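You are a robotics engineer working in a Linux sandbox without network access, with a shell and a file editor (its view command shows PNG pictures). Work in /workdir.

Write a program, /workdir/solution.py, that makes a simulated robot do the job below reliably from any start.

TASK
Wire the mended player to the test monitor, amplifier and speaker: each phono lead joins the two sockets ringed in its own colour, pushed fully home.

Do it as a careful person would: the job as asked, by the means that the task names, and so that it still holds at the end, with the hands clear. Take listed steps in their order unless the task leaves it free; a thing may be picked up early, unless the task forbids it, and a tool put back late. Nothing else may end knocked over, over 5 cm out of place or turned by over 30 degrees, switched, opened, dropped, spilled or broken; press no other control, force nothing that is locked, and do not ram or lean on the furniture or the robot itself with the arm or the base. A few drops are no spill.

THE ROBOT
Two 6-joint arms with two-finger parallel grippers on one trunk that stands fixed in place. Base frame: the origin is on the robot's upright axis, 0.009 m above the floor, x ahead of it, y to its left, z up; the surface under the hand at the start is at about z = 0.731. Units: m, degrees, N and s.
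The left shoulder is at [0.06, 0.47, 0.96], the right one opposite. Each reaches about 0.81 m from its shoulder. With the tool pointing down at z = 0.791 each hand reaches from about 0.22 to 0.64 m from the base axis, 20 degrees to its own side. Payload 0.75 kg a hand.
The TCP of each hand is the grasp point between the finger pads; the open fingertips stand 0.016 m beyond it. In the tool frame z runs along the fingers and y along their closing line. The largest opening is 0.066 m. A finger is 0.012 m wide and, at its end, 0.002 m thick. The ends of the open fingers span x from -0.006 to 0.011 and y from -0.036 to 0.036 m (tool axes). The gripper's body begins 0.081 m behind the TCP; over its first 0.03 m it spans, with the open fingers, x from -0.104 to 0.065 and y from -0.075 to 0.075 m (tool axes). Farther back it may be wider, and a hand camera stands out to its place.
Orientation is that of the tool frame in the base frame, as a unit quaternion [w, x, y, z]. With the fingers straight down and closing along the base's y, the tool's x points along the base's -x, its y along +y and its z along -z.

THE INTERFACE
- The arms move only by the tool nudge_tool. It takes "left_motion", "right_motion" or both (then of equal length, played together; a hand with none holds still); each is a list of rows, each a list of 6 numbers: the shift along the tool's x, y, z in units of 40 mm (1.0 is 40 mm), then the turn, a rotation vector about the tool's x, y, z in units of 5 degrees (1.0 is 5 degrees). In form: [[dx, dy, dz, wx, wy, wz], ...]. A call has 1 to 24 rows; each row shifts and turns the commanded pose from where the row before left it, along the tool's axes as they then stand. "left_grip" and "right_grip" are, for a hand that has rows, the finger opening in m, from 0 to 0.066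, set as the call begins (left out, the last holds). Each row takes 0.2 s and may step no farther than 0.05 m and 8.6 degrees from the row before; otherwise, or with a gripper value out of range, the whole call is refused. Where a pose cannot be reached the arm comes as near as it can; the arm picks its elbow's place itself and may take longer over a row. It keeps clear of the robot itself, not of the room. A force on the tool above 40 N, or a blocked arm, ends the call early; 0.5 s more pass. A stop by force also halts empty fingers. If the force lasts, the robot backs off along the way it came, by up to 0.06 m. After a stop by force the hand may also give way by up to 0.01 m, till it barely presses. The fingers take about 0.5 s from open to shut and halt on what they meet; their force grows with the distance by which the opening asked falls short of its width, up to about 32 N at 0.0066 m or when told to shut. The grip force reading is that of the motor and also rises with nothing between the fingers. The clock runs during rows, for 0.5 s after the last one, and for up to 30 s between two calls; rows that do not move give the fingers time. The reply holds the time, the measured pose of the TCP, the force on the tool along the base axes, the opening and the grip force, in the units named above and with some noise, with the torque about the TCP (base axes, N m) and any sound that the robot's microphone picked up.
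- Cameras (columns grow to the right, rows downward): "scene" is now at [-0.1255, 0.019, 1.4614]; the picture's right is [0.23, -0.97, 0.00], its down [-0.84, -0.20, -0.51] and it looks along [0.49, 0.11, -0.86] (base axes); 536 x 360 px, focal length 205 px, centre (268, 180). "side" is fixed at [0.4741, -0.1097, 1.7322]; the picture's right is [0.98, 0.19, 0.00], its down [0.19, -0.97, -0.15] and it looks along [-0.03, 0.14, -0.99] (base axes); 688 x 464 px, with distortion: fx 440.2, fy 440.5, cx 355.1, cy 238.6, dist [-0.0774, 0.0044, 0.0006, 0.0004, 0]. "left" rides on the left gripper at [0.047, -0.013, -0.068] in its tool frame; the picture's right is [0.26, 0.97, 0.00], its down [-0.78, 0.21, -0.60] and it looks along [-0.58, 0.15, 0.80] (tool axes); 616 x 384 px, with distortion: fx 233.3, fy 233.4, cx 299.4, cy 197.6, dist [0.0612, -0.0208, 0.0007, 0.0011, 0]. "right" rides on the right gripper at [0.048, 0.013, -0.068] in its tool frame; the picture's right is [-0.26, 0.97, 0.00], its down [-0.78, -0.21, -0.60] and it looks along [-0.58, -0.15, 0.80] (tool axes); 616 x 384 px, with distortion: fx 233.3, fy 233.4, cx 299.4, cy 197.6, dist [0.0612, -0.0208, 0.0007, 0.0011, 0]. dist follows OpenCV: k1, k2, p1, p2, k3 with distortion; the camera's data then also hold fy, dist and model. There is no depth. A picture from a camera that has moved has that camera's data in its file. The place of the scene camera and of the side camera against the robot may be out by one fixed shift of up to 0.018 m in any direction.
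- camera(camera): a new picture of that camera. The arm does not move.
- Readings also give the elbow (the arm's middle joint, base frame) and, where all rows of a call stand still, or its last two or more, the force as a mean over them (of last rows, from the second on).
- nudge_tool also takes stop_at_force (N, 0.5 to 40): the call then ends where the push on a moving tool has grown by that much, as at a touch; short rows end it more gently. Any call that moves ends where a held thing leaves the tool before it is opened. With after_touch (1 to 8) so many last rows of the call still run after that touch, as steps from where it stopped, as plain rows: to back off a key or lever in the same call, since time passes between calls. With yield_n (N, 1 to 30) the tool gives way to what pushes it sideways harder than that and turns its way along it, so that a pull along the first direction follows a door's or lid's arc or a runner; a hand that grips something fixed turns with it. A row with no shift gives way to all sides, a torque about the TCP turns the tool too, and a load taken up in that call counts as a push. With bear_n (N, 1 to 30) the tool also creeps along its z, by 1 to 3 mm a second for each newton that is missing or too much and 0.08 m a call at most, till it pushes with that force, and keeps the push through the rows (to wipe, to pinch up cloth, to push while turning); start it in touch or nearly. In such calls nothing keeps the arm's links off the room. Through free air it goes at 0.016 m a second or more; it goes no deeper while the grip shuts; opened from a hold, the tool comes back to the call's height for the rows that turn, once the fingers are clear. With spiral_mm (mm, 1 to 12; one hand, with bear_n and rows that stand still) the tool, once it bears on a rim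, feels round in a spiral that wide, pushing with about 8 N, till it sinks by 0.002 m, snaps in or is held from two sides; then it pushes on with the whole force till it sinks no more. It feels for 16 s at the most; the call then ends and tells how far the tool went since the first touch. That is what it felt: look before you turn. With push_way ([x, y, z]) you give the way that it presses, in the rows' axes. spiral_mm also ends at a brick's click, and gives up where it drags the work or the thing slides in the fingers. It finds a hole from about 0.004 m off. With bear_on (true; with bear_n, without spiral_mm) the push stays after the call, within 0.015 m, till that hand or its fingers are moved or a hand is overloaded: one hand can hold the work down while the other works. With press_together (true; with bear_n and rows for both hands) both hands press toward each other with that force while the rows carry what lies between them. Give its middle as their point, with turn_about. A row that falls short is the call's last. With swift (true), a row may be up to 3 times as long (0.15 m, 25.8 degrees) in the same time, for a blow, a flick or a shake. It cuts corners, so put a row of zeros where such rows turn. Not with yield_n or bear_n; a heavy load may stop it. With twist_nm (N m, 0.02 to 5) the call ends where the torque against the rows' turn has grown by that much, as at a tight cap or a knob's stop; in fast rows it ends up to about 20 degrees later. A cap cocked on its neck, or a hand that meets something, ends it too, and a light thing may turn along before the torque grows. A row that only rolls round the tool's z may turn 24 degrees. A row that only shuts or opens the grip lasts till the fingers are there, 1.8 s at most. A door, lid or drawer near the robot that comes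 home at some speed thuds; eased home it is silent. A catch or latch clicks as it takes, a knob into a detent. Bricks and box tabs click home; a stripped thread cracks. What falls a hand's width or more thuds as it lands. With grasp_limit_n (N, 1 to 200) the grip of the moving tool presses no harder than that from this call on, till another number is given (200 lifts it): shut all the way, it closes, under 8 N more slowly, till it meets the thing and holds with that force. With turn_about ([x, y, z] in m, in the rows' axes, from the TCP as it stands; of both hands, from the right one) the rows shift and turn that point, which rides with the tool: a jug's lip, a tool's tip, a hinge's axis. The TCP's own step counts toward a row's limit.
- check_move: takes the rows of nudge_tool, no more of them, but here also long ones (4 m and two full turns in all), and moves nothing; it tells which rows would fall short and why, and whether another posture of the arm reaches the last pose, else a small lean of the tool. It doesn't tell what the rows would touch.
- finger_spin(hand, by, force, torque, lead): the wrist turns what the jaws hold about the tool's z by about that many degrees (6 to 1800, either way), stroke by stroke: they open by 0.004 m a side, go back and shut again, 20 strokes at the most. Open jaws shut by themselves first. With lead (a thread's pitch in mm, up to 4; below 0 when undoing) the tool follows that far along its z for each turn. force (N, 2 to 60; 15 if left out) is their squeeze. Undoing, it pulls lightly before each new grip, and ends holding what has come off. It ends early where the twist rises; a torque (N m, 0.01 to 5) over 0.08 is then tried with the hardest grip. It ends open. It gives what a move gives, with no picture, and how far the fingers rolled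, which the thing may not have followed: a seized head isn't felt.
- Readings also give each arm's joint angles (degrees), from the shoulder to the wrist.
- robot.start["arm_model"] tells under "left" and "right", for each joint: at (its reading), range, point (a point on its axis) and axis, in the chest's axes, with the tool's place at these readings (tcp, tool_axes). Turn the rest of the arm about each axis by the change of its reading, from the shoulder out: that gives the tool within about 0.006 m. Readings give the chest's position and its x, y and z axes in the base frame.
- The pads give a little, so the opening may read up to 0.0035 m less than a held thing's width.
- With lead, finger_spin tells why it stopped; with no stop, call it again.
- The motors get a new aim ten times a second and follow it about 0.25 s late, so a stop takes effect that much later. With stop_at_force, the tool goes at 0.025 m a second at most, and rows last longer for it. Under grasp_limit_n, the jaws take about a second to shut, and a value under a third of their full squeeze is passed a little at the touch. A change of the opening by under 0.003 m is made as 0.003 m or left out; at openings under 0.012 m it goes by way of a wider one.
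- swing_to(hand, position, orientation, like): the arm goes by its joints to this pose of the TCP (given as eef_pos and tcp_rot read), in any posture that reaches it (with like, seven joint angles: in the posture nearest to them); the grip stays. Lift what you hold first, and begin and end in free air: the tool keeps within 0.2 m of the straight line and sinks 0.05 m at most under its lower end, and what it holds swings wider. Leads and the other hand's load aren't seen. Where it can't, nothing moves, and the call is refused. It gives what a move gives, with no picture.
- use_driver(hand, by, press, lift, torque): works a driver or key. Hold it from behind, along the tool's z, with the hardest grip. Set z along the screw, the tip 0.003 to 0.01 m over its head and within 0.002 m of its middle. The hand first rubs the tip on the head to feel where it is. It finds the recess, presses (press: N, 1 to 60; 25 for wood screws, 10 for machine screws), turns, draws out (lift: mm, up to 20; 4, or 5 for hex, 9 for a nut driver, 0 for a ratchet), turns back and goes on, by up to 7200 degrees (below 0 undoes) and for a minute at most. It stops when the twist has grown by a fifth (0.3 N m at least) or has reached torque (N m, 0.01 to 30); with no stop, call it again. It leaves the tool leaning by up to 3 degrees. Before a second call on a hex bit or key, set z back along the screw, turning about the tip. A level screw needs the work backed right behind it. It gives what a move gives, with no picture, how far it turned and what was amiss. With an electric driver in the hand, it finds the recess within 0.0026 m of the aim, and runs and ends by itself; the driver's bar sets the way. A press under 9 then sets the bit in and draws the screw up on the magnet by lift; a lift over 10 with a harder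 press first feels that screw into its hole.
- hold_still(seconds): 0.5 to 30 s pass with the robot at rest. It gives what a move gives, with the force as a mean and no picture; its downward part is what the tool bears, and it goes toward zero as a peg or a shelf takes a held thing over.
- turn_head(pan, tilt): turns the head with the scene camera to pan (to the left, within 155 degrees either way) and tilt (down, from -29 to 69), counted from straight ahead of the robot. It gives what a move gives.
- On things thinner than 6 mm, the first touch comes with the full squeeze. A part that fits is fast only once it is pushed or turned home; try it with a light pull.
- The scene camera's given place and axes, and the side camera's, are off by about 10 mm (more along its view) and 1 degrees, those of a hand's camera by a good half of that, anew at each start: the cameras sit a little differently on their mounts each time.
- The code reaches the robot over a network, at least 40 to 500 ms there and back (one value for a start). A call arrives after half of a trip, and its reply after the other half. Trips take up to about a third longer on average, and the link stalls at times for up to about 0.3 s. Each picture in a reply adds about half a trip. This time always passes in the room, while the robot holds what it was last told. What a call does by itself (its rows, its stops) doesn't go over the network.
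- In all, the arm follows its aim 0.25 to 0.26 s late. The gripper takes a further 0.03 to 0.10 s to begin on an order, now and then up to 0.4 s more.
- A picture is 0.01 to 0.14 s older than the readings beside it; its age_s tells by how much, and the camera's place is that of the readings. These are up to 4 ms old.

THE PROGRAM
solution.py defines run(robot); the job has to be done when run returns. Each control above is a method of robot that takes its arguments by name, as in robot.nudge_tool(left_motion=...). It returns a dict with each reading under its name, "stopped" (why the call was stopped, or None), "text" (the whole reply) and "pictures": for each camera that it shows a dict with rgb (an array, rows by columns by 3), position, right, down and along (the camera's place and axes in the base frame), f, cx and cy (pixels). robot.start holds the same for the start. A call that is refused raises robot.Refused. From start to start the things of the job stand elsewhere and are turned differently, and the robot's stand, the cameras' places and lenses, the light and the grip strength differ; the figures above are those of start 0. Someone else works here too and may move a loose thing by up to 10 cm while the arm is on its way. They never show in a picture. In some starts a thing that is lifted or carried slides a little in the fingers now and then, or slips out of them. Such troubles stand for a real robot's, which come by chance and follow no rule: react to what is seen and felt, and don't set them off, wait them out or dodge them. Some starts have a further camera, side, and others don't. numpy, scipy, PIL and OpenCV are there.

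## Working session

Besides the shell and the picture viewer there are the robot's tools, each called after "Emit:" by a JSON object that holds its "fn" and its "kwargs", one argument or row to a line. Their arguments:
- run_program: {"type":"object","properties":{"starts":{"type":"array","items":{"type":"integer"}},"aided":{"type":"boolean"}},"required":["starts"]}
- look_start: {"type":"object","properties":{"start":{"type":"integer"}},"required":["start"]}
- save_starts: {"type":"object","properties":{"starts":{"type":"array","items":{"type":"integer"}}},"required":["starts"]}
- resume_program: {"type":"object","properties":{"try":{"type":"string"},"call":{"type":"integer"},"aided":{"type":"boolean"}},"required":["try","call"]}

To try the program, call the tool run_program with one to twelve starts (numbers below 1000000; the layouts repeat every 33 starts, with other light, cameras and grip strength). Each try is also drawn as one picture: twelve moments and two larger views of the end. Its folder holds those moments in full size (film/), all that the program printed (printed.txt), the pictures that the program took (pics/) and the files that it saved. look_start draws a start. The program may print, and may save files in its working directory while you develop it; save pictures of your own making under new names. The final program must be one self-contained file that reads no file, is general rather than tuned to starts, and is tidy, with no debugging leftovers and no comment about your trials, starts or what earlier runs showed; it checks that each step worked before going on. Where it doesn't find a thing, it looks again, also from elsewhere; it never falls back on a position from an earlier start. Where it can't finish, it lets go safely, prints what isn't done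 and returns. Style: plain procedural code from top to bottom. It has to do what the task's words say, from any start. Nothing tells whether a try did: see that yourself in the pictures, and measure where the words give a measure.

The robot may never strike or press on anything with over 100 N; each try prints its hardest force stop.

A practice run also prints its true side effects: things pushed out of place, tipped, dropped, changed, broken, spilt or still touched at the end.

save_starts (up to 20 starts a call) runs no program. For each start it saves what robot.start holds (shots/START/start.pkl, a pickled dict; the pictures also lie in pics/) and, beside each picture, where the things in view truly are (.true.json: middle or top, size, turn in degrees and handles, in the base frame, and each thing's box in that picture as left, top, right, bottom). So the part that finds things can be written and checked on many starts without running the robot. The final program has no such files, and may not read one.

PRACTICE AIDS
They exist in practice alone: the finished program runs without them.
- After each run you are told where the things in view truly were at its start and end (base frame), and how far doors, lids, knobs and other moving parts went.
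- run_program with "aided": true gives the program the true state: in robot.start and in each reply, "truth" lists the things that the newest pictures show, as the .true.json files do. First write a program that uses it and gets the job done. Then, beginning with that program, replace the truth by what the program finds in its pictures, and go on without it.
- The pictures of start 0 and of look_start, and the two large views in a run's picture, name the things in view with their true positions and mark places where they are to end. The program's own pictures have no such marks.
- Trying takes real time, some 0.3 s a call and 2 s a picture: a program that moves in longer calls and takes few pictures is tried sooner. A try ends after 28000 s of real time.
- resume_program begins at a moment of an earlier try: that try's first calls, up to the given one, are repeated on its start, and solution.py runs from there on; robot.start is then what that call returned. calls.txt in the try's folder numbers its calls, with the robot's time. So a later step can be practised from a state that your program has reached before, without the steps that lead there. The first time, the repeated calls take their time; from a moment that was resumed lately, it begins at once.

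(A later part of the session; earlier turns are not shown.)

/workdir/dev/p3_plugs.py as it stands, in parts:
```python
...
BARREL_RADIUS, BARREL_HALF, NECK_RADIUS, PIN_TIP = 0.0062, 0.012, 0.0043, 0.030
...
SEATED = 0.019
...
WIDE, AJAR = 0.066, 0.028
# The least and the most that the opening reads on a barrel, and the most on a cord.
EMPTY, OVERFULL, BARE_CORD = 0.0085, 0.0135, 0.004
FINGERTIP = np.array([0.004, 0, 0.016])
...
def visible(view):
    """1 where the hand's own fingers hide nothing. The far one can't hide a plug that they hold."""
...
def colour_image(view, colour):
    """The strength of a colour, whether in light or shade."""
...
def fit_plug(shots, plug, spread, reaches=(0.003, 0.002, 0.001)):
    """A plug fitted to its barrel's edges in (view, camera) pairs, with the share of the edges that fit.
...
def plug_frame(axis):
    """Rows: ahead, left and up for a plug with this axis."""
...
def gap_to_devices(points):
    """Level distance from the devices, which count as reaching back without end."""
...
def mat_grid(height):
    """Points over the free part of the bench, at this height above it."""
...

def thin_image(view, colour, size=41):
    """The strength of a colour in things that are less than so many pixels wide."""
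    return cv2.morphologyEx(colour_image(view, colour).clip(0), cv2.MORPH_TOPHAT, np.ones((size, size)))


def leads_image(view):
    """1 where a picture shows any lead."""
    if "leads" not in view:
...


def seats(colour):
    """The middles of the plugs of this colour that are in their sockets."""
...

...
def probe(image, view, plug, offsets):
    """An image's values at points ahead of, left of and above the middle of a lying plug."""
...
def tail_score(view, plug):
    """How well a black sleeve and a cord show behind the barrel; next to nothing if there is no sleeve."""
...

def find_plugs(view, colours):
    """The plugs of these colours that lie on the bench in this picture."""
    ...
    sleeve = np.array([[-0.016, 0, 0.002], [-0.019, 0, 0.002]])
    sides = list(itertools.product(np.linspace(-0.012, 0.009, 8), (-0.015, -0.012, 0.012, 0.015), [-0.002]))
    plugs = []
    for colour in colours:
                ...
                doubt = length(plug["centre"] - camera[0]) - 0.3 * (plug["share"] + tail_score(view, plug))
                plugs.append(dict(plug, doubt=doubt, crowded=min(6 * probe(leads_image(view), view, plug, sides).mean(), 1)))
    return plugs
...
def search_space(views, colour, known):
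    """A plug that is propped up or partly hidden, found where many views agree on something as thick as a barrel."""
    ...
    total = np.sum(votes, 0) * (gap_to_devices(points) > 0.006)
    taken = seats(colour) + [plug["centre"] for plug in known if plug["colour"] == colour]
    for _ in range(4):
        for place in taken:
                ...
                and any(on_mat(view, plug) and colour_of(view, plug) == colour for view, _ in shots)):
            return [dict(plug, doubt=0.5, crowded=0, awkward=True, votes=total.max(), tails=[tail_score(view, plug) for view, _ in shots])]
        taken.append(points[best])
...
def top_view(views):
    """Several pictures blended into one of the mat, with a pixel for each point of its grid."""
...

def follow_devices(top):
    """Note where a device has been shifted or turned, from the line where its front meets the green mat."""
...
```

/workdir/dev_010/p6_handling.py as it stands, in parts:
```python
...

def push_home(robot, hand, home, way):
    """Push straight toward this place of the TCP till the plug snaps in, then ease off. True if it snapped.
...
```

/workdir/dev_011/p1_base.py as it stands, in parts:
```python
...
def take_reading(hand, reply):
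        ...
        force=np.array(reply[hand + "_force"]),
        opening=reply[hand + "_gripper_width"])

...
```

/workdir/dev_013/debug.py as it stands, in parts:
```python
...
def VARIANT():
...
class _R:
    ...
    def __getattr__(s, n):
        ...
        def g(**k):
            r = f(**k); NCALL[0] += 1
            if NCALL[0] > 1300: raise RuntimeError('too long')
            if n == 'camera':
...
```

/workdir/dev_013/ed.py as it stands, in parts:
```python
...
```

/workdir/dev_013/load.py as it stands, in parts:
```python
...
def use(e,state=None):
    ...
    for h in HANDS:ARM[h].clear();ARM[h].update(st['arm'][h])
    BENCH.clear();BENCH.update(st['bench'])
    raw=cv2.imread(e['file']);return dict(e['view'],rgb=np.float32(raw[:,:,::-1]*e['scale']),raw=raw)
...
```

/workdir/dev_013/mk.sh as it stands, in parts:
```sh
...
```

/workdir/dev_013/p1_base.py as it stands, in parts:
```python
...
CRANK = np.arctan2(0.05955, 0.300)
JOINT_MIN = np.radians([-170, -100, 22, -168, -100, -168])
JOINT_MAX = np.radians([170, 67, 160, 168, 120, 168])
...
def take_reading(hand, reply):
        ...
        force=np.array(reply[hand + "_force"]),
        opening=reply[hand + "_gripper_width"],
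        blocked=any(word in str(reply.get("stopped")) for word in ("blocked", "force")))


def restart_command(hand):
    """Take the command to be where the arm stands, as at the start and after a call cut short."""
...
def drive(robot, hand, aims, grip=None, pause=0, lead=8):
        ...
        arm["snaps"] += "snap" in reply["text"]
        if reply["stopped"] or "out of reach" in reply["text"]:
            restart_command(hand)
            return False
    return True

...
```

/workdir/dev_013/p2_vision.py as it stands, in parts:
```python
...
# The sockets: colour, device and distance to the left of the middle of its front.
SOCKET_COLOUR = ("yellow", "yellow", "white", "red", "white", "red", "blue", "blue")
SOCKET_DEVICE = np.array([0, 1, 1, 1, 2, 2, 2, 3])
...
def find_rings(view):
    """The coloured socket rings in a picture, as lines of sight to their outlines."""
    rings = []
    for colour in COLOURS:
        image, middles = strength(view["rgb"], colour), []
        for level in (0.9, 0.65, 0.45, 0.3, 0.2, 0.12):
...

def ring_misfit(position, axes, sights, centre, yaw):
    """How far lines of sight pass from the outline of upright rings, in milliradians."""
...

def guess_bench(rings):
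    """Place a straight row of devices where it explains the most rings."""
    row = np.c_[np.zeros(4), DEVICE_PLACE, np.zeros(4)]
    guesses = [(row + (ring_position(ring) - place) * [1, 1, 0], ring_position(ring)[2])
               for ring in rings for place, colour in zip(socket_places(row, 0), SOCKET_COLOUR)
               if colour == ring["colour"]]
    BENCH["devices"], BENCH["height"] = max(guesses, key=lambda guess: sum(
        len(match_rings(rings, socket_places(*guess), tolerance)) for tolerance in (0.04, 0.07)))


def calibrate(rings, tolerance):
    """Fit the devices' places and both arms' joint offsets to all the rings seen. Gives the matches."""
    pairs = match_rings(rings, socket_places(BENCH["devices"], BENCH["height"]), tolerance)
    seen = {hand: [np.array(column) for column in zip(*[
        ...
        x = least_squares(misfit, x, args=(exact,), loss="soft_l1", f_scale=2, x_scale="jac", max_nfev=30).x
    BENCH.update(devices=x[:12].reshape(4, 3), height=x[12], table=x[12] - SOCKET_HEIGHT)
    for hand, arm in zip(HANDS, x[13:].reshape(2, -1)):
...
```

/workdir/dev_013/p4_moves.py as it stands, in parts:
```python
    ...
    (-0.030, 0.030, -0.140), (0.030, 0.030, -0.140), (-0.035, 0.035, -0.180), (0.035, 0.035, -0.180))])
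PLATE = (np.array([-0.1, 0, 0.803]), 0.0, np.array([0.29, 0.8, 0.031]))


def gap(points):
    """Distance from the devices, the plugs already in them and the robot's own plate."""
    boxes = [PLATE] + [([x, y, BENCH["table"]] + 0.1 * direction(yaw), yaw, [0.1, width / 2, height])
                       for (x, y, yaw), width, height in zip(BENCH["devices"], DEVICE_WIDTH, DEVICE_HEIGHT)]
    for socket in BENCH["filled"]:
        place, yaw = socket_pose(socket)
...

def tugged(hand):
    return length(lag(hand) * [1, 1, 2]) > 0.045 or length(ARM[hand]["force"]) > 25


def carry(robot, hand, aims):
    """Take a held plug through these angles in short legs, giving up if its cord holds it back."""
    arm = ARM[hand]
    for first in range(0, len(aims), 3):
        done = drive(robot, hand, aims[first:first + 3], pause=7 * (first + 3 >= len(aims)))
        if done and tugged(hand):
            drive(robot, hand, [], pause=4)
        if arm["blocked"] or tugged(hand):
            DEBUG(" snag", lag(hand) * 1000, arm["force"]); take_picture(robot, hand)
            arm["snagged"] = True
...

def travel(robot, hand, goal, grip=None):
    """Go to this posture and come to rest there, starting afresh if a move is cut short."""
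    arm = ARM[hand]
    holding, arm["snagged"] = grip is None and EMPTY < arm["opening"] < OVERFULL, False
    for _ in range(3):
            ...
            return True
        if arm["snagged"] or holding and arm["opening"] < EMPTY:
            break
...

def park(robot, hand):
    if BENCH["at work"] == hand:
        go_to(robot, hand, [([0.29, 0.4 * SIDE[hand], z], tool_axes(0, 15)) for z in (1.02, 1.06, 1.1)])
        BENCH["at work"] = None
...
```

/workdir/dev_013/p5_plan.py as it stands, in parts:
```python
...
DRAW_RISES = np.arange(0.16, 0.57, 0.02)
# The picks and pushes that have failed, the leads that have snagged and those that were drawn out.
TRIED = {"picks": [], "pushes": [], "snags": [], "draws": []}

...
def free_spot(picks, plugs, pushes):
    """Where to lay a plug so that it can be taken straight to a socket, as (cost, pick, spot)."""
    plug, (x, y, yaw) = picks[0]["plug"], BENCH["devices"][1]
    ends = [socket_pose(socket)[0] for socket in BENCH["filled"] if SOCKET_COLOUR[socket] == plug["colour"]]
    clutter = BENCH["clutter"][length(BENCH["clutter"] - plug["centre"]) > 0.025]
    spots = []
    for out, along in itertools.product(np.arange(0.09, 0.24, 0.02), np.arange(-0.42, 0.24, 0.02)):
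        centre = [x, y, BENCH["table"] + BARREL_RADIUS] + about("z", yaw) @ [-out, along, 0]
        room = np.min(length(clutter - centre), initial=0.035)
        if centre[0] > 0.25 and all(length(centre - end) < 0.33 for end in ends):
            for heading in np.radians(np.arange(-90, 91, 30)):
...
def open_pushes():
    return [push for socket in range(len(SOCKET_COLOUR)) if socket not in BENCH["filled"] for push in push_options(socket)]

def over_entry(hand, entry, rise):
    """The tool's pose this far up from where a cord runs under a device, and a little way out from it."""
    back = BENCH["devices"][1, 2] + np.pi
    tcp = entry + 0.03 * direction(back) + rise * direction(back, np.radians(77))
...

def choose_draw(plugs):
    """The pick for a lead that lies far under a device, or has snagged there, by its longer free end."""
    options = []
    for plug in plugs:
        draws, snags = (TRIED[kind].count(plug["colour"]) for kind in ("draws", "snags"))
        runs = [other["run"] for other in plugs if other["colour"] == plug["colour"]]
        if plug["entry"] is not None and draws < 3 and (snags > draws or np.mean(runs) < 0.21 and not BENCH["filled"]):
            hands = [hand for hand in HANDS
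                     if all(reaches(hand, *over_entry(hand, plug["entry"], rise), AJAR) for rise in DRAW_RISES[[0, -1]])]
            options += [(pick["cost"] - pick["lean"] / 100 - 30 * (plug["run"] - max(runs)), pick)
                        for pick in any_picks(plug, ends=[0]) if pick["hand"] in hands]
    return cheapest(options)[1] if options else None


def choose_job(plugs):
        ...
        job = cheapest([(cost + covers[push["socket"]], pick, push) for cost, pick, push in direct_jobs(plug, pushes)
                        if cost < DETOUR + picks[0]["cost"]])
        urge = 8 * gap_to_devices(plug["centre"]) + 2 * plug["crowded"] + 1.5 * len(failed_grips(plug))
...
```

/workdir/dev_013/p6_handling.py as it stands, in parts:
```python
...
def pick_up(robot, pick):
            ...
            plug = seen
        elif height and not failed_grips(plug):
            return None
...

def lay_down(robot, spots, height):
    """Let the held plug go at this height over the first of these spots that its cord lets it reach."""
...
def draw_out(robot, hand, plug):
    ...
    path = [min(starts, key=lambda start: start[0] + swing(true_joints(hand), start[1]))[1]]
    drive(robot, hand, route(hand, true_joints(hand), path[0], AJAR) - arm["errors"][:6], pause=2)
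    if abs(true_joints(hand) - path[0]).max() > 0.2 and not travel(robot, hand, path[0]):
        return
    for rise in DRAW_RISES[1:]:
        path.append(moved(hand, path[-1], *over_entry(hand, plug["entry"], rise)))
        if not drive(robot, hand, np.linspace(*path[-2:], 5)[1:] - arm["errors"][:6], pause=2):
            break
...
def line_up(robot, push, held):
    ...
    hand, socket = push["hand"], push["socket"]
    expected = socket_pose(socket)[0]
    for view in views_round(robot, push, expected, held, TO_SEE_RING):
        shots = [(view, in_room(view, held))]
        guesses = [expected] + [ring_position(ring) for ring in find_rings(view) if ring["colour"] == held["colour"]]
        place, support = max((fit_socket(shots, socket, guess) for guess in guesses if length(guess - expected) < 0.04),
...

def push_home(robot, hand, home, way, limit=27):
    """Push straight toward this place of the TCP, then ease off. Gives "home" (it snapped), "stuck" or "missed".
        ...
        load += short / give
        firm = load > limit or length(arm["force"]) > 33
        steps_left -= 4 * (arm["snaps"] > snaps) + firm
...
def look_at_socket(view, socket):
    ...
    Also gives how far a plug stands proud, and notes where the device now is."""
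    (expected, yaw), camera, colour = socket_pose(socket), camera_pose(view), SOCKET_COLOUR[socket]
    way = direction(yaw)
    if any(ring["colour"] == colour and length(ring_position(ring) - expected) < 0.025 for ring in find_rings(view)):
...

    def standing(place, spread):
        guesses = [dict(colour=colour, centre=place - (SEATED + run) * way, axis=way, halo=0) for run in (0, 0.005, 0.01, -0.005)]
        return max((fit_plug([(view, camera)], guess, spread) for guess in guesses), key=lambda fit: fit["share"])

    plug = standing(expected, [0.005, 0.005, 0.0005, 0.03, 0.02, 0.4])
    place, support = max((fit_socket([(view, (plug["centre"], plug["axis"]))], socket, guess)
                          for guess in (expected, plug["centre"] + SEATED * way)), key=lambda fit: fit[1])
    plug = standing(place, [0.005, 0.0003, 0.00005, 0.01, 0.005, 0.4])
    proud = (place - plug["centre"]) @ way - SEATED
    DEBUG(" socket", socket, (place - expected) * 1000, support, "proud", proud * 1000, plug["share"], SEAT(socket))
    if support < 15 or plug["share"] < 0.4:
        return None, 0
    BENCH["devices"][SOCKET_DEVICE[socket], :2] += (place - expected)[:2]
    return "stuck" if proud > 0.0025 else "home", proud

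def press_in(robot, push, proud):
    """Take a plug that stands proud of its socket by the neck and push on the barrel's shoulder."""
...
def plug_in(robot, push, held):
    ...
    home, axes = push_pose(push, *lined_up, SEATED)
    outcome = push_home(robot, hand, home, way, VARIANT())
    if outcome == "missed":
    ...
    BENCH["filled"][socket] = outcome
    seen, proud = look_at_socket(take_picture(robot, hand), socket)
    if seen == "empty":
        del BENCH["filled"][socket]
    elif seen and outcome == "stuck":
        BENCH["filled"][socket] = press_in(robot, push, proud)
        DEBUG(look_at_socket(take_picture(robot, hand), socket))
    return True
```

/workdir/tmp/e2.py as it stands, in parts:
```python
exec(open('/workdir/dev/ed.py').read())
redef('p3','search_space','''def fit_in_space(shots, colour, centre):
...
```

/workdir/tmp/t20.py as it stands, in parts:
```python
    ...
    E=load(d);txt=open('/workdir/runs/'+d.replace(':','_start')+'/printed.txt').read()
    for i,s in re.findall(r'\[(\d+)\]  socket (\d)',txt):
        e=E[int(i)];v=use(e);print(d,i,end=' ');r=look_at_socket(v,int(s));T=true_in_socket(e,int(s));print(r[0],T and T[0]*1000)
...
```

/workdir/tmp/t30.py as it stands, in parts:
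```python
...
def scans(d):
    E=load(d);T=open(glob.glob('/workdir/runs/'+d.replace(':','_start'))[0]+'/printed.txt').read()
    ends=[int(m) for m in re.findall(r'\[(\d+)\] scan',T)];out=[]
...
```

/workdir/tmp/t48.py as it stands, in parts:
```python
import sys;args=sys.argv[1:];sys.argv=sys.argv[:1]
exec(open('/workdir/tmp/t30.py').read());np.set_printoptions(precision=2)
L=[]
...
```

View /workdir/tmp/a.png

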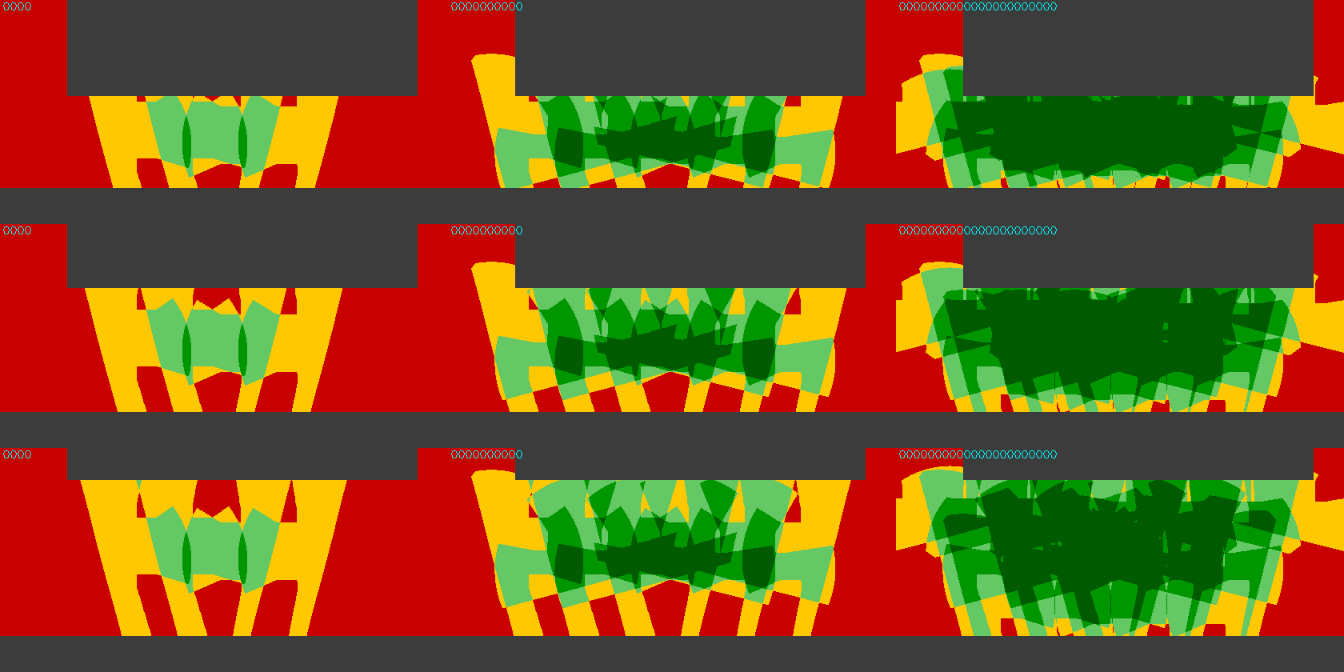

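```bash
cd /workdir && cat > tmp/t50.py <<'E'
import sys;args=sys.argv[1:];sys.argv=sys.argv[:1]
exec(open('/workdir/tmp/t30.py').read());np.set_printoptions(precision=1)
def front(top,k):
    red, green, _ = cv2.split(top["rgb"])
    mat = np.where(green > 0.01, (10 * (green - red) / (green + red + 0.1)).clip(0, 1), np.nan)
    shifts, turns = np.mgrid[-0.04:0.03:0.001, -0.21:0.211:0.00875].reshape(2, -1)
    device,width=BENCH['devices'][k],DEVICE_WIDTH[k]
    poses = device + np.outer(shifts, direction(device[2])) + np.outer(turns, UP)
    along = np.outer(np.linspace(-0.42, 0.42, 30), [0, width, 0])
    lines = np.array([sample_top(mat, poses[:, None] + (along + [RING_PROUD + depth, 0, 0]) @ about("z", -poses[:, 2])) for depth in (-0.006, -0.002, 0.002, 0.006, 0.012, 0.02)])
    sc=lines[:2].mean(0) - lines[2:].max(0);scores = np.nansum(sc, 1) / len(along);b=scores.argmax()
    return poses[b],scores[b],np.isfinite(sc[b]).mean()
R=[];Q=[]
for d in args:
    E,S=scans(d);T=open(glob.glob('/workdir/runs/'+d.replace(':','_start'))[0]+'/printed.txt').read()
    for kind,pat in ((0,r'===== .*\] (\d)\n(?:(?!.*=====).*\n)*?\[(\d+)\]  ring'),(1,r'\[(\d+)\]  socket (\d)')):
        for m in re.findall(pat,T):
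            s,c=map(int,m if kind==0 else m[::-1]);v=use(E[c]);k=SOCKET_DEVICE[s];tr=true_devices(E,c)[k]
            p,sc,vis=front(top_view([v]),k)
            R.append([kind+(v['opening']>0.05),k,np.degrees(p[2]-tr[2]),np.degrees(BENCH['devices'][k,2]-tr[2]),sc,vis,1000*(p-BENCH['devices'][k])[0]])
    for ids in S[:6]:
        V=[use(E[i],E[ids[-1]]) for i in ids];TD=true_devices(E,ids[-1]);off=(E[S[0][0]]['bench']['devices']-true_devices(E,40))
        P=socket_places(TD+off*[1,1,0],BENCH['height']);top=top_view(V)
        for k in range(4):
            p,sc,vis=front(top,k);R.append([3,k,np.degrees(p[2]-TD[k,2]),np.degrees(BENCH['devices'][k,2]-TD[k,2]),sc,vis,1000*(p-TD[k]-off[k])[0]])
        for ring,s in match_rings([r for v in V for r in find_rings(v)],P,0.04):
            e=camera_pose(ring['view'])[0];p=ring_position(ring);q=e+(p-e)*(BENCH['height']-e[2])/(p[2]-e[2])
            Q.append(np.r_[s,(p-P[s])[:2]*1000,(q-P[s])[:2]*1000])
R=np.array(R);Q=np.array(Q);pickle.dump((R,Q),open('tmp/r50.pkl','wb'))
for kind in range(4):
    for lo,hi in ((0,.2),(.2,.35),(.35,.5),(.5,2)):
        r=R[(R[:,0]==kind)&(R[:,4]>=lo)&(R[:,4]<hi)]
        if len(r):print(kind,lo,len(r),'new',np.percentile(r[:,2],[0,5,50,95,100]),'old',np.percentile(r[:,3],[0,5,50,95,100]),'dx',np.percentile(r[:,6],[5,50,95]))
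for s in range(8):q=Q[Q[:,0]==s];print(s,len(q),q[:,1:].mean(0),q[:,1:].std(0))
E
python3 tmp/t50.py 013:4 013:7 013:11 013:13 013:21 013:29 013:14 2>&1 | tail -30
```

```text
0 0.2 6 new [-3.7 -3.  -0.1  0.6  0.7] old [-15.7 -12.3  -0.4   1.1   1.1] dx [-19.7  -3.    2. ]
0 0.35 8 new [-2.8 -1.9  0.6  1.   1.1] old [-1.9 -1.3 -0.   1.3  1.4] dx [-0.6  1.5  2.6]
0 0.5 44 new [-1.  -0.8  0.1  1.5  1.9] old [-1.7 -1.   0.   2.1  3.4] dx [-2.  1.  3.]
1 0 2 new [-0.   0.   0.5  1.   1.1] old [1.  1.  1.  1.1 1.1] dx [2. 2. 2.]
1 0.2 2 new [-0.7 -0.6 -0.3  0.1  0.1] old [-2.2 -1.8  1.5  4.8  5.1] dx [-6.6 -3.5 -0.3]
1 0.35 6 new [-0.1 -0.1  0.6  1.1  1.1] old [-1.9 -1.9 -0.1  1.1  1.1] dx [-1.3  2.   5.2]
1 0.5 46 new [-1.  -0.6  0.1  1.6  1.9] old [-7.  -1.  -0.   1.8  6.9] dx [-1.7  1.   3. ]
2 0.2 15 new [-1.3 -1.2 -0.5  2.3  3. ] old [-2.2 -2.2 -0.8  6.   6. ] dx [-1.6  2.   6.2]
2 0.35 38 new [-1.5 -1.2 -0.1  1.3  2.5] old [-1.  -1.  -0.1  1.   6. ] dx [-1.  1.  3.]
2 0.5 63 new [-1.1 -1.  -0.2  1.6  1.9] old [-1.7 -1.  -0.1  1.4  1.9] dx [-1.  1.  2.]
3 0 3 new [-12.3 -12.3 -12.3 -12.3 -12.3] old [-0.3 -0.3 -0.3 -0.3 -0.3] dx [-40. -40. -40.]
3 0.2 2 new [-0.5 -0.5 -0.5 -0.5 -0.5] old [-0.   0.   0.5  0.9  1. ] dx [-0.3 -0.3 -0.3]
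3 0.35 18 new [-3.7 -2.7 -0.5  0.7  1.2] old [-15.7  -3.2  -0.    1.2   1.2] dx [-10.9  -0.9   1.5]
3 0.5 145 new [-1.7 -1.  -0.   1.4  1.9] old [-13.7  -1.6   0.2   2.9   3.4] dx [-7.5 -0.2  3.1]
0 57 [-0.9 -1.   0.7 -0.8] [4.5 3.3 1.8 3. ]
1 79 [ 1.  -0.  -0.9 -0.5] [3.5 3.8 2.4 2.5]
2 71 [ 2.5 -0.1 -0.5 -1. ] [3.3 7.  2.5 2.7]
3 82 [ 0.8  0.3 -0.  -0.9] [4.6 4.  2.5 3.1]
4 132 [-2.4 -0.4 -1.4 -0.5] [4.4 3.4 4.3 3.2]
5 52 [ 1.7 -0.3 -0.7 -0. ] [4.1 3.9 3.6 2.9]
6 65 [ 1.  -0.6 -0.8 -0.5] [4.2 3.8 3.7 3.4]
7 24 [-0.4  0.2 -0.6 -0. ] [4.7 3.4 3.6 2.8]
```

```bash
cd /workdir && cat > tmp/e3.py <<'E'
exec(open('/workdir/dev/ed.py').read())
# ---- base
sub('p1','JOINT_MIN = np.radians([-170, -100, 22,','JOINT_MIN = np.radians([-170, -35, 22,')
sub('p1','''        if reply["stopped"] or "out of reach" in reply["text"]:
            restart_command(hand)
            return False
''','''        arm["blocked"] = any(word in str(reply["stopped"]) for word in ("blocked", "force"))
        if reply["stopped"] or "out of reach" in reply["text"]:
            restart_command(hand, robot.hold_still(seconds=1.5))
            return False
''')
sub('p1','''        opening=reply[hand + "_gripper_width"],
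        blocked=any(word in str(reply.get("stopped")) for word in ("blocked", "force")))''','''        opening=reply[hand + "_gripper_width"])''')
redef('p1','restart_command','''def restart_command(hand, reply):
    """Take the command to be where the arm has come to rest, as at the start and after a call cut short."""
    take_reading(hand, reply)
    arm = ARM[hand]
    arm.update(command=(arm["tcp"], arm["axes"]), aim=arm["joints"], preload=np.zeros(6))
''')
# ---- plugs
sub('p3','''# The least and the most that the opening reads on a barrel, and the most on a cord.
EMPTY, OVERFULL, BARE_CORD = 0.0085, 0.0135, 0.004''','''# The least and the most that the opening reads on a barrel, and the most with nothing at all in the fingers.
EMPTY, OVERFULL, SHUT = 0.0085, 0.0135, 0.002''')
sub('p3','''def find_plugs(''','''def crowding(view, plug):
    """From 0 to 1: how much of the leads lies where the fingers would go round a plug."""
    leads = np.float32(np.max([thin_image(view, colour) for colour in COLOURS], 0) > 0.1) * visible(view)
    sides = list(itertools.product(np.linspace(-0.012, 0.009, 8), (-0.015, -0.012, 0.012, 0.015), [-0.002]))
    return min(6 * probe(leads, view, plug, sides).mean(), 1)


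def find_plugs(''')
s=open('/workdir/dev/p3_plugs.py').read();a=s.index('def leads_image');b=s.index('def seats');open('/workdir/dev/p3_plugs.py','w').write(s[:a]+s[b:])
redef('p3','thin_image','''def thin_image(view, colour, size=41):
    """The strength of a colour in things that are less than so many pixels wide."""
    if (colour, size) not in view:
        image = colour_image(view, colour).clip(0)
        view[colour, size] = cv2.morphologyEx(image, cv2.MORPH_TOPHAT, np.ones((size, size)))
    return view[colour, size]
''')
sub('p3','''    sides = list(itertools.product(np.linspace(-0.012, 0.009, 8), (-0.015, -0.012, 0.012, 0.015), [-0.002]))
    plugs = []''','''    plugs = []''')
sub('p3','crowded=min(6 * probe(leads_image(view), view, plug, sides).mean(), 1)))','crowded=crowding(view, plug), awkward=False))')
sub('p3','''    taken = seats(colour) + [plug["centre"] for plug in known if plug["colour"] == colour]
''','''    taken = [seat + [0, aside, 0] for seat in seats(colour) for aside in (-0.01, 0.01)]
    taken += [plug["centre"] for plug in known if plug["colour"] == colour]
''')
sub('p3','''            return [dict(plug, doubt=0.5, crowded=0, awkward=True, votes=total.max(), tails=[tail_score(view, plug) for view, _ in shots])]''',
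'''            plug["centre"][2] = max(plug["centre"][2], BENCH["table"] + BARREL_RADIUS)
            return [dict(plug, doubt=1, crowded=crowding(shots[0][0], plug), awkward=True)]''')
redef('p3','follow_devices','''def follow_devices(views):
    """Note where a device has been shifted or turned, from the line where it meets the green mat and from its rings."""
    red, green, _ = cv2.split(top_view(views)["rgb"])
    mat = np.where(green > 0.01, (10 * (green - red) / (green + red + 0.1)).clip(0, 1), np.nan)
    shifts, turns = np.mgrid[-0.08:0.04:0.001, -0.42:0.421:0.0175].reshape(2, -1)
    for device, width in zip(BENCH["devices"], DEVICE_WIDTH):
        poses = device + np.outer(shifts, direction(device[2])) + np.outer(turns, UP)
        foot = np.outer(np.linspace(-0.42, 0.42, 30), [0, width, 0]) + [RING_PROUD, 0, 0]
        lines = np.array([sample_top(mat, poses[:, None] + (foot + [depth, 0, 0]) @ about("z", -poses[:, 2]))
                          for depth in (-0.006, -0.002, 0.002, 0.006, 0.012, 0.02)])
        scores = np.nansum(lines[:2].mean(0) - lines[2:].max(0), 1) / len(foot)
        unmoved = scores[(abs(shifts) < 0.0045) & (abs(turns) < 0.02)].max()
        if scores.max() > max(0.35, unmoved + 0.1):
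            DEBUG("device", width, shifts[scores.argmax()] * 1000, turns[scores.argmax()] * 57.3, scores.max(), unmoved)
            device[:] = poses[scores.argmax()]
    places = socket_places(BENCH["devices"], BENCH["height"])
    pairs = match_rings([ring for view in views for ring in find_rings(view)], places, 0.035)
    for number, device in enumerate(BENCH["devices"]):
        left = direction(device[2] + np.pi / 2)
        asides = [(ring_at_level(ring) - places[socket]) @ left
                  for ring, socket in pairs if SOCKET_DEVICE[socket] == number]
        if asides and abs(np.median(asides)) > 0.007:
            DEBUG("device aside", number, np.array(asides) * 1000)
            device += np.median(asides) * left
''')
sub('p2','''def ring_misfit(''','''def ring_at_level(ring):
    """Where the line of sight to a ring comes down to the height of the sockets."""
    eye = camera_pose(ring["view"])[0]
    sight = ring_position(ring) - eye
    return eye + sight * (BENCH["height"] - eye[2]) / sight[2]


def ring_misfit(''')
sub('p2','''    rings = []
    for colour in COLOURS:
        image, middles''','''    if "rings" in view:
        return view["rings"]
    rings = view["rings"] = []
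    for colour in COLOURS:
        image, middles''')
# ---- moves
sub('p4','''    """Distance from the devices, the plugs already in them and the robot's own plate."""
    boxes = [PLATE] + [([x, y, BENCH["table"]] + 0.1 * direction(yaw), yaw, [0.1, width / 2, height])
                       for (x, y, yaw), width, height in zip(BENCH["devices"], DEVICE_WIDTH, DEVICE_HEIGHT)]
''','''    """Distance from the robot's own plate, the side wall, the devices and the plugs already in them."""
    boxes = [PLATE, (on_bench(0, WALL_PLACE - 1), BENCH["row"][2], np.ones(3))]
    for (x, y, yaw), width, height in zip(BENCH["devices"], DEVICE_WIDTH, DEVICE_HEIGHT):
        boxes.append(([x, y, BENCH["table"]] + 0.1 * direction(yaw), yaw, [0.1, width / 2, height]))
''')
sub('p4','''

def gap(''','''
# The side wall's place along the row of devices.
WALL_PLACE = -0.7


def on_bench(out, along):
    """The point of the mat this far out from the row of devices and this far along it."""
    x, y, yaw = BENCH["row"]
    return [x, y, BENCH["table"]] + about("z", yaw) @ [-out, along, 0]


def gap(''')
sub('p4','''np.array([0.29, 0.8, 0.031]))

# The side''','''np.array([0.29, 0.8, 0.031]))
# The side''')
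redef('p4','tugged','''def tugged(hand):
    """Whether something holds the hand back. The soft first joint shows even a pull too weak to drag a device."""
    arm = ARM[hand]
    return (abs(arm["aim"] - arm["joints"])[0] > 0.04 or length(lag(hand) * [1, 1, 2]) > 0.045
            or length(arm["force"]) > 25)
''')
sub('p4','''    for first in range(0, len(aims), 3):
        done = drive(robot, hand, aims[first:first + 3], pause=7 * (first + 3 >= len(aims)))
        if done and tugged(hand):
            drive(robot, hand, [], pause=4)
''','''    for first in range(0, len(aims), 2):
        done = drive(robot, hand, aims[first:first + 2], pause=7 * (first + 2 >= len(aims)))
        KEEP('leg', hand=hand)
        if done and tugged(hand):
            drive(robot, hand, [], pause=6)
            KEEP('leg2', hand=hand)
''')
sub('p4','DEBUG(" snag", lag(hand) * 1000, arm["force"])','DEBUG(" snag", np.degrees(arm["aim"] - arm["joints"])[:3], arm["force"])')
sub('p4','def travel(robot, hand, goal, grip=None):','def travel(robot, hand, goal, grip=None, wary=True):')
sub('p4','''    holding, arm["snagged"] = grip is None and EMPTY < arm["opening"] < OVERFULL, False''','''    holding, arm["snagged"] = wary and grip is None and SHUT < arm["opening"] < OVERFULL, False''')
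sub('p4','if arm["snagged"] or holding and arm["opening"] < EMPTY:','if arm["snagged"] or holding and arm["opening"] < SHUT:')
# ---- plan
sub('p5','''# The picks and pushes that have failed, the leads that have snagged and those that were drawn out.
TRIED = {"picks": [], "pushes": [], "snags": [], "draws": []}''','''# The picks and pushes that have failed, and the leads that were moved, have snagged or were drawn out.
TRIED = {"picks": [], "pushes": [], "moves": [], "snags": [], "draws": []}''')
sub('p5','''    plug, (x, y, yaw) = picks[0]["plug"], BENCH["devices"][1]
    ends = [socket_pose(socket)[0] for socket in BENCH["filled"] if SOCKET_COLOUR[socket] == plug["colour"]]
''','''    plug = picks[0]["plug"]
''')
sub('p5','''[x, y, BENCH["table"] + BARREL_RADIUS] + about("z", yaw) @ [-out, along, 0]''','on_bench(out, along) + BARREL_RADIUS * UP')
sub('p5','all(length(centre - end) < 0.33 for end in ends)','all(length(centre - seat) < 0.32 for seat in seats(plug["colour"]))')
sub('p5','back = BENCH["devices"][1, 2] + np.pi','back = BENCH["row"][2] + np.pi')
redef('p5','choose_draw','''def choose_draw(plugs):
    """The pick, by its longer free end, for a lead that runs under a device and is untouched or has snagged."""
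    options = []
    for plug in plugs:
        moves, draws, snags = (TRIED[kind].count(plug["colour"]) for kind in ("moves", "draws", "snags"))
        longest = max(other["run"] for other in plugs if other["colour"] == plug["colour"])
        if plug["entry"] is not None and (not moves or min(snags, 2) > draws):
            ends = DRAW_RISES[[0, -1]]
            hands = [hand for hand in HANDS
                     if all(reaches(hand, *over_entry(hand, plug["entry"], rise), AJAR) for rise in ends)]
            options += [(pick["cost"] - pick["lean"] / 100 + 30 * (longest - plug["run"]), pick)
                        for pick in any_picks(plug, ends=[0]) if pick["hand"] in hands and len(failed_grips(plug)) < 2]
    return cheapest(options)[1] if options else None
''')
sub('p5','''                        if cost < DETOUR + picks[0]["cost"]])''','''                        if cost < DETOUR + picks[0]["cost"] and not plug["awkward"]])''')
# ---- handling
sub('p6','elif height and not failed_grips(plug):','elif height and not plug["awkward"] and not failed_grips(plug):')
redef('p6','lay_down','''def go_over(robot, spot, wary=True):
    """Carry the held plug to just above a place where it is to lie."""
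    hand, (tcp, axes) = spot["hand"], forward(spot["hand"], spot["joints"])
    above = moved(hand, spot["joints"], tcp + way_out(hand, spot["joints"], AJAR), axes)
    return travel(robot, hand, above, wary=wary)


def lay_down(robot, pick, spot, height):
    """Let the held plug go at this height over a spot or, if a cord holds it back, halfway back to where it lay."""
    hand, plug = pick["hand"], pick["plug"]
    if (ARM[hand]["snagged"] or not spot or not go_over(robot, spot)) and ARM[hand]["opening"] > SHUT:
        TRIED["snags"] += [plug["colour"]] * ARM[hand]["snagged"]
        halfway = plug["centre"] + (tool_pose(hand)[0] - plug["centre"]) * [0.5, 0.5, 0]
        spots = pick_options(dict(plug, centre=halfway), [(hand, pick["lean"], pick["turn"], pick["roll"])])
        spot = min(spots, key=lambda option: swing(pick["joints"], option["joints"]), default=pick)
        go_over(robot, spot, wary=False)
    if ARM[hand]["opening"] > SHUT:
        tcp, axes = forward(hand, spot["joints"])
        settle(robot, hand, tcp + height * UP, axes, 0.003)
    else:
        TRIED["snags"].append(plug["colour"])
    let_go(robot, hand)
''')
sub('p6','''    drive(robot, hand, route(hand, true_joints(hand), path[0], AJAR) - arm["errors"][:6], pause=2)
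    if abs(true_joints(hand) - path[0]).max() > 0.2 and not travel(robot, hand, path[0]):
        return
    for rise in DRAW_RISES[1:]:
        path.append(moved(hand, path[-1], *over_entry(hand, plug["entry"], rise)))
''','''    if not travel(robot, hand, path[0], wary=bool(BENCH["filled"])):
        return
    for rise in DRAW_RISES[1:]:
        tcp, axes = over_entry(hand, plug["entry"], rise)
        if any(length(tcp - seat) > 0.36 for seat in seats(plug["colour"])):
            break
        path.append(moved(hand, path[-1], tcp, axes))
''')
sub('p6','''    expected = socket_pose(socket)[0]
    for view in views_round(robot, push, expected, held, TO_SEE_RING):
        shots = [(view, in_room(view, held))]
''','''    for view in views_round(robot, push, socket_pose(socket)[0], held, TO_SEE_RING):
        follow_devices([view])
        expected, shots = socket_pose(socket)[0], [(view, in_room(view, held))]
''')
sub('p6','def push_home(robot, hand, home, way, limit=27):','def push_home(robot, hand, home, way):')
sub('p6','firm = load > limit or','firm = load > 27 or')
sub('p6','''    (expected, yaw), camera, colour = socket_pose(socket), camera_pose(view), SOCKET_COLOUR[socket]
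''','''    follow_devices([view])
    (expected, yaw), camera, colour = socket_pose(socket), camera_pose(view), SOCKET_COLOUR[socket]
''')
sub('p6','''    def standing(place, spread):
        guesses = [dict(colour=colour, centre=place - (SEATED + run) * way, axis=way, halo=0) for run in (0, 0.005, 0.01, -0.005)]
        return max((fit_plug([(view, camera)], guess, spread) for guess in guesses), key=lambda fit: fit["share"])

    plug = standing(expected, [0.005, 0.005, 0.0005, 0.03, 0.02, 0.4])
''','''    def standing(place, spread):
        guesses = [dict(colour=colour, centre=place - (SEATED + run) * way, axis=way, halo=0)
                   for run in (0, 0.005, 0.01, -0.005)]
        return max((fit_plug([(view, camera)], guess, spread) for guess in guesses), key=lambda fit: fit["share"])

    for aside in (0, 0.007, -0.007, 0.014, -0.014):
        plug = standing(expected + aside * plug_frame(way)[1], [0.005, 0.005, 0.0005, 0.03, 0.02, 0.4])
        if plug["share"] > 0.45:
            break
    else:
        DEBUG(" socket", socket, "no plug", SEAT(socket))
        return None, 0
''')
redef('p6','press_in','''def press_in(robot, socket, proud):
    """Take a plug that stands proud of its socket by the barrel, squarely, and push. Gives "home" or "stuck"."""
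    push = min(push_options(socket), key=lambda option: option["cost"], default=None)
    if not push:
        return "stuck"
    hand, leaned = push["hand"], tool_axes(0, push["lean"])
    TRIED["pushes"].append((socket, hand, push["lean"]))
    held = dict(centre=FINGERTIP + [0.003, 0, 0.004] @ leaned, axis=leaned[0])
    tcp, axes = push_pose(push, socket_pose(socket)[0], held, SEATED + proud)
    take_turn(robot, hand)
    if not travel(robot, hand, moved(hand, push["joints"], tcp + 0.035 * UP, axes), AJAR):
        return "stuck"
    look_at_socket(take_picture(robot, hand), socket)
    place, yaw = socket_pose(socket)
    settle(robot, hand, *push_pose(push, place, held, SEATED + proud), 0.001)
    drive(robot, hand, [], 0.0, pause=2)
    DEBUG(" regrip", ARM[hand]["opening"] * 1000); take_picture(robot, hand)
    outcome = "missed"
    if EMPTY < ARM[hand]["opening"] < OVERFULL:
        outcome = push_home(robot, hand, tool_pose(hand)[0] + proud * direction(yaw), direction(yaw))
    let_go(robot, hand)
    # A plug that takes the full push without a snap and shows no gap was home already.
    seen, proud = look_at_socket(take_picture(robot, hand), socket)
    return "home" if outcome == "home" or outcome == "stuck" and seen and proud < 0.001 else "stuck"
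''')
sub('p6','push_home(robot, hand, home, way, VARIANT())','push_home(robot, hand, home, way)')
sub('p6','''    seen, proud = look_at_socket(take_picture(robot, hand), socket)
    if seen == "empty":
        del BENCH["filled"][socket]
    elif seen and outcome == "stuck":
        BENCH["filled"][socket] = press_in(robot, push, proud)
        DEBUG(look_at_socket(take_picture(robot, hand), socket))
    return True''','''    if look_at_socket(take_picture(robot, hand), socket)[0] == "empty":
        del BENCH["filled"][socket]
    return True''')
E
python3 tmp/e3.py && cat > dev/p7_task.py <<'E'


# ------------------------------------------------------------------ the job

# Where a hand looks for the sockets, round by round: its x, its y to its own side, heading and lean.
FIRST_LOOKS = (((0.3, 0.16, -60, 10), (0.3, 0.13, 0, 38), (0.3, 0.3, 0, 36)),
               ((0.34, 0.4, -10, 40), (0.34, 0.22, 20, 40), (0.34, 0.16, -25, 45)),
               ((0.28, 0.16, -40, 25), (0.28, 0.24, 0, 20), (0.32, 0.36, 25, 30)))
# Where it looks for plugs: how far from the robot to the devices (0 to 1), its y, heading and lean.
MAT_LOOKS = (((0.5, 0.1, -90, 0), (0.5, 0.24, -90, 0)),
             ((0.5, 0.05, 0, -10), (0.5, 0.2, 0, -10), (0.5, 0.38, -90, 0)),
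             ((0, 0.04, -90, 0), (0, 0.18, -90, 0), (0, 0.32, -90, 0),
              (0.8, 0.42, 0, 10), (0.8, 0.26, 0, 10), (0.8, 0.1, 0, 10)))


def look_from(robot, hand, poses):
    """A picture from one of these poses, as a list that is empty if none can be reached."""
    return [take_picture(robot, hand)] if go_to(robot, hand, poses) else []


def look_at_mat(robot, hand, looks):
    """Pictures from these places over the mat, each from as low as the hand can be there."""
    views = []
    for share, y, heading, lean in looks:
        x, axes = 0.28 + share * (BENCH["row"][0] - 0.36), tool_axes(np.radians(heading * SIDE[hand]), lean)
        views += look_from(robot, hand, [([x, y * SIDE[hand], z], axes) for z in (0.89, 0.92, 0.95)])
    return views


def look_toward(robot, hand, socket, turn, lean, back, up):
    """A picture of a socket from a little way off, as a list like that of look_from."""
    place, yaw = socket_pose(socket)
    heading = yaw + np.radians(turn * SIDE[hand])
    stands = [place - (back + more) * direction(heading) + (up + more) * UP for more in (0, 0.02, 0.04)]
    return look_from(robot, hand, [(stand, tool_axes(heading, lean)) for stand in stands])


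def get_ready(robot):
    for hand in HANDS:
        restart_command(hand, robot.start)
        arm, picture = ARM[hand], robot.start["pictures"][hand]
        mount = (picture["position"] - arm["tcp"]) @ arm["axes"], arm["axes"].T @ picture_axes(picture)
        arm.update(given_mount=mount, mount=mount, errors=np.zeros(12), pin=FINGERTIP, snaps=0, snagged=False)
    # Till they have been seen, the arms keep clear of a row of devices that stands as near as it can.
    BENCH.update({"devices": np.c_[np.full(4, 0.42), DEVICE_PLACE, np.zeros(4)], "row": np.array([0.42, 0, 0]),
                  "height": 0.78, "table": 0.74, "filled": {}, "at work": None})


def survey(robot):
    """Find the sockets, and calibrate the cameras and the arms on them. False if the devices aren't found."""
    views = {hand: [] for hand in HANDS}

    def rings():
        return [ring for hand in HANDS for view in views[hand] for ring in find_rings(view)]

    for looks in FIRST_LOOKS:
        for hand in sorted(HANDS, key=lambda hand: abs(ARM[hand]["tcp"][1])):
            for x, y, heading, lean in looks:
                axes = tool_axes(np.radians(heading * SIDE[hand]), lean)
                views[hand] += look_from(robot, hand, [([x, y * SIDE[hand], 0.94], axes)])
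            fit_mount(hand, views[hand])
        if guess_bench(rings()):
            break
    else:
        return False
    calibrate(rings(), 0.08)
    calibrate(rings(), 0.04)
    for swivel in (0, 20, -20):
        for hand, sockets in (("left", (0, 1, 2)), ("right", (7, 6, 5))):
            take_turn(robot, hand)
            stands = ((0, 45, 0.1, 0.07), (0, 35, 0.08, 0.07), (-45, 30, 0.13, 0.09))
            for socket, (turn, *stand) in zip(sockets, stands):
                views[hand] += look_toward(robot, hand, socket, turn + swivel, *stand)
            views[hand] += look_at_mat(robot, hand, MAT_LOOKS[0])
            fit_mount(hand, views[hand])
        found = {SOCKET_DEVICE[socket] for _, socket in calibrate(rings(), 0.04)}
        for h in HANDS: DEBUG(h, len(views[h]), ARM[h]['errors'] * np.repeat([57.3, 57.3, 1000, 57.3], 3), (ARM[h]['mount'][0] - ARM[h]['given_mount'][0]) * 1000)
        if len(found) == len(DEVICE_NAMES):
            return True
    return False


def distinct(sightings, wanted):
    """The first of these sightings that are of different plugs, up to the wanted number of each colour."""
    plugs = []
    for plug in sightings:
        gaps = [length(plug["centre"] - other["centre"]) for other in plugs if other["colour"] == plug["colour"]]
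        if len(gaps) < wanted[plug["colour"]] and min(gaps, default=1) > 0.014:
            plugs.append(plug)
    return plugs


def scan(robot, views):
    """Add to these views from one place after another till every loose plug has been seen."""
    wanted = collections.Counter(SOCKET_COLOUR[socket] for socket in SOCKETS if socket not in BENCH["filled"])
    first, second = sorted(HANDS, key=lambda hand: hand != BENCH["at work"])
    sightings = [plug for view in views for plug in find_plugs(view, wanted)]
    for stage, hand in enumerate((first, second, second, first, first, second)):
        take_turn(robot, hand)
        fresh = look_at_mat(robot, hand, MAT_LOOKS[stage // 2])
        views += fresh
        follow_devices(views)
        sightings += [plug for view in fresh for plug in find_plugs(view, wanted)]
        sightings.sort(key=lambda plug: plug["doubt"])
        # Where a pick has failed, the plug may not lie flat as one picture makes it seem.
        plugs = distinct([plug for plug in sightings if not failed_grips(plug)], wanted)
        if stage in (3, 5):
            for colour in (wanted - collections.Counter(plug["colour"] for plug in plugs)).elements():
                plugs += search_space(views, colour, plugs)
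        if len(plugs) == wanted.total() and (stage or BENCH["filled"]):
            break
    plugs, top, grid = distinct(plugs + sightings, wanted), top_view(views), mat_grid(0.003)
    cords = np.max([thin_image(top, colour, 9) for colour in COLOURS], 0) > 0.08
    BENCH["clutter"] = grid[cords & (gap_to_devices(grid) > 0.01)][::2]
    for plug in plugs:
        plug["entry"], plug["run"] = cord_entry(top, plug)
    DEBUG("scan", len(plugs), "of", wanted.total(), " ".join("%s(%.0f,%.0f,%.0f%s%s%s)" % (p["colour"][0], *p["centre"][:2] * 1000, heading_of(p["axis"]) * 57.3, " c%.1f" % p["crowded"] if p["crowded"] > 0.05 else "", " u%.2f" % p["run"] if p["run"] < 0.4 else "", " A" * p["awkward"]) for p in plugs))
    return plugs


def put_back(robot, plugs, pick):
    """Lay down a plug that may have tipped in the fingers, with room for its length under them."""
    hand = pick["hand"]
    if ARM[hand]["opening"] > SHUT:
        lay_down(robot, pick, free_spot([dict(pick, joints=true_joints(hand))], plugs, open_pushes())[2], 0.02)


def do_job(robot, plugs, pick, target):
    """Take a plug to its socket or to a better place to lie; with no target, draw its lead free."""
    hand, plug = pick["hand"], pick["plug"]
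    DEBUG("=====", *describe(pick), "->", *(describe(target) if target else ["DRAW"]))
    held = pick_up(robot, pick)
    if not held:
        TRIED["picks"].append((plug["centre"], (hand, pick["turn"])))
        DEBUG("FAILED pick")
        return
    TRIED["picks"] = [entry for entry in TRIED["picks"] if length(entry[0] - plug["centre"]) > 0.02]
    TRIED["moves"].append(plug["colour"])
    ARM[hand]["pin"] = held["centre"] + PIN_TIP * held["axis"]
    if not target:
        TRIED["draws"].append(plug["colour"])
        draw_out(robot, hand, plug)
        put_back(robot, plugs, pick)
    elif "socket" not in target:
        lay_down(robot, pick, target, 0.002 + 0.025 * abs(plug["axis"][2]))
    elif not plug_in(robot, target, held):
        TRIED["pushes"].append((target["socket"], hand, target["lean"]))
        DEBUG("FAILED push")
        put_back(robot, plugs, pick)
    ARM[hand]["pin"] = FINGERTIP
    if target and BENCH["filled"].get(target.get("socket")) == "stuck":
        check_socket(robot, target["socket"])


def check_socket(robot, socket):
    """Look at a socket aslant, note what is in it, and press in a plug that stands proud. Gives the views."""
    hand, views, seen = "left" if socket_pose(socket)[0][1] > 0 else "right", [], None
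    take_turn(robot, hand)
    for turn in (-50, 45, 0, -25, 20):
        for view in look_toward(robot, hand, socket, turn, 25, 0.075, 0.045):
            seen, proud = look_at_socket(view, socket)
            views.append(view)
        DEBUG(" check", socket, turn, seen)
        if seen:
            break
    if seen == "empty":
        BENCH["filled"].pop(socket, None)
    elif seen and (proud > 0.005 or BENCH["filled"].get(socket) != "home"):
        BENCH["filled"].pop(socket, None)
        BENCH["filled"][socket] = press_in(robot, socket, proud)
    return views


def unfinished():
    return [socket for socket in SOCKETS if BENCH["filled"].get(socket) != "home"]


def wire_up(robot):
    """Do one job after another, looking afresh before each, till a check finds every plug home."""
    checks, views = 0, []
    for _ in range(36):
        plugs = scan(robot, views) if len(BENCH["filled"]) < len(SOCKETS) else []
        draw, views = choose_draw(plugs), []
        pick, target = (draw, None) if draw else choose_job(plugs)
        if pick:
            do_job(robot, plugs, pick, target)
            continue
        for socket in SOCKETS if BENCH["at work"] == "left" else SOCKETS[::-1]:
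            views += check_socket(robot, socket)
        checks += 1
        if checks == 3 or not unfinished():
            break


def run(robot):
    get_ready(robot)
    if survey(robot):
        wire_up(robot)
    else:
        print("The sockets of the four devices could not be found.")
    if BENCH["at work"]:
        park(robot, BENCH["at work"])
    for socket in unfinished():
        print(f"Not done: no plug is home in the {DEVICE_NAMES[SOCKET_DEVICE[socket]]}'s "
              f"{SOCKET_COLOUR[socket]} socket.")
    DEBUG("RESULT", BENCH["filled"])
E
cat >> dev/debug.py <<'E'
def describe(o): return "%s %s/%s/%s c%.1f q%s" % (o["hand"], o["lean"], o.get("turn"), o["roll"], o["cost"], np.degrees(o["joints"]).round().astype(int)), o.get("socket") if "socket" in o else (o["plug"]["colour"], (o["plug"]["centre"][:2] * 1000).round().tolist(), round(heading_of(o["plug"]["axis"]) * 57.3))
E
cat > tmp/e4.py <<'E'
exec(open('/workdir/dev/ed.py').read())
sub('p2','''SOCKET_COLOUR = (''','''SOCKETS = range(8)
SOCKET_COLOUR = (''')
sub('p5','for socket in range(len(SOCKET_COLOUR)) if','for socket in SOCKETS if')
redef('p2','guess_bench','''def guess_bench(rings):
    """Place a straight row of devices where it explains the most rings. False if they show too few sockets."""
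    row = np.c_[np.zeros(4), DEVICE_PLACE, np.zeros(4)]
    guesses = [(row + (ring_position(ring) - place) * [1, 1, 0], ring_position(ring)[2])
               for ring in rings for place, colour in zip(socket_places(row, 0), SOCKET_COLOUR)
               if colour == ring["colour"]]
    best = max(guesses, default=None, key=lambda guess: sum(
        len(match_rings(rings, socket_places(*guess), tolerance)) for tolerance in (0.04, 0.07)))
    if not best or len({socket for _, socket in match_rings(rings, socket_places(*best), 0.08)}) < 5:
        return False
    BENCH["devices"], BENCH["height"] = best
    return True
''')
sub('p2','BENCH.update(devices=x[:12].reshape(4, 3), height','BENCH.update(devices=x[:12].reshape(4, 3), row=x[3:6].copy(), height')
redef('p4','park','''def park(robot, hand):
    go_to(robot, hand, [([x, 0.4 * SIDE[hand], z], tool_axes(0, 15)) for x, z in ((0.3, 1.0), (0.3, 1.03), (0.33, 1.07))])
''')
sub('debug','NCALL[0] > 1300','NCALL[0] > 1700')
sub('load','BENCH.update(st[\'bench\'])','BENCH.update(st[\'bench\']);BENCH[\'devices\']=BENCH[\'devices\'].copy();BENCH.setdefault(\'row\',BENCH[\'devices\'][1].copy())')
E
python3 tmp/e4.py && sh dev/mk.sh && python3 dev/lint.py | grep -v "unused local" | grep -v "long" | head -20
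```

```text
unused: ['VARIANT']
```

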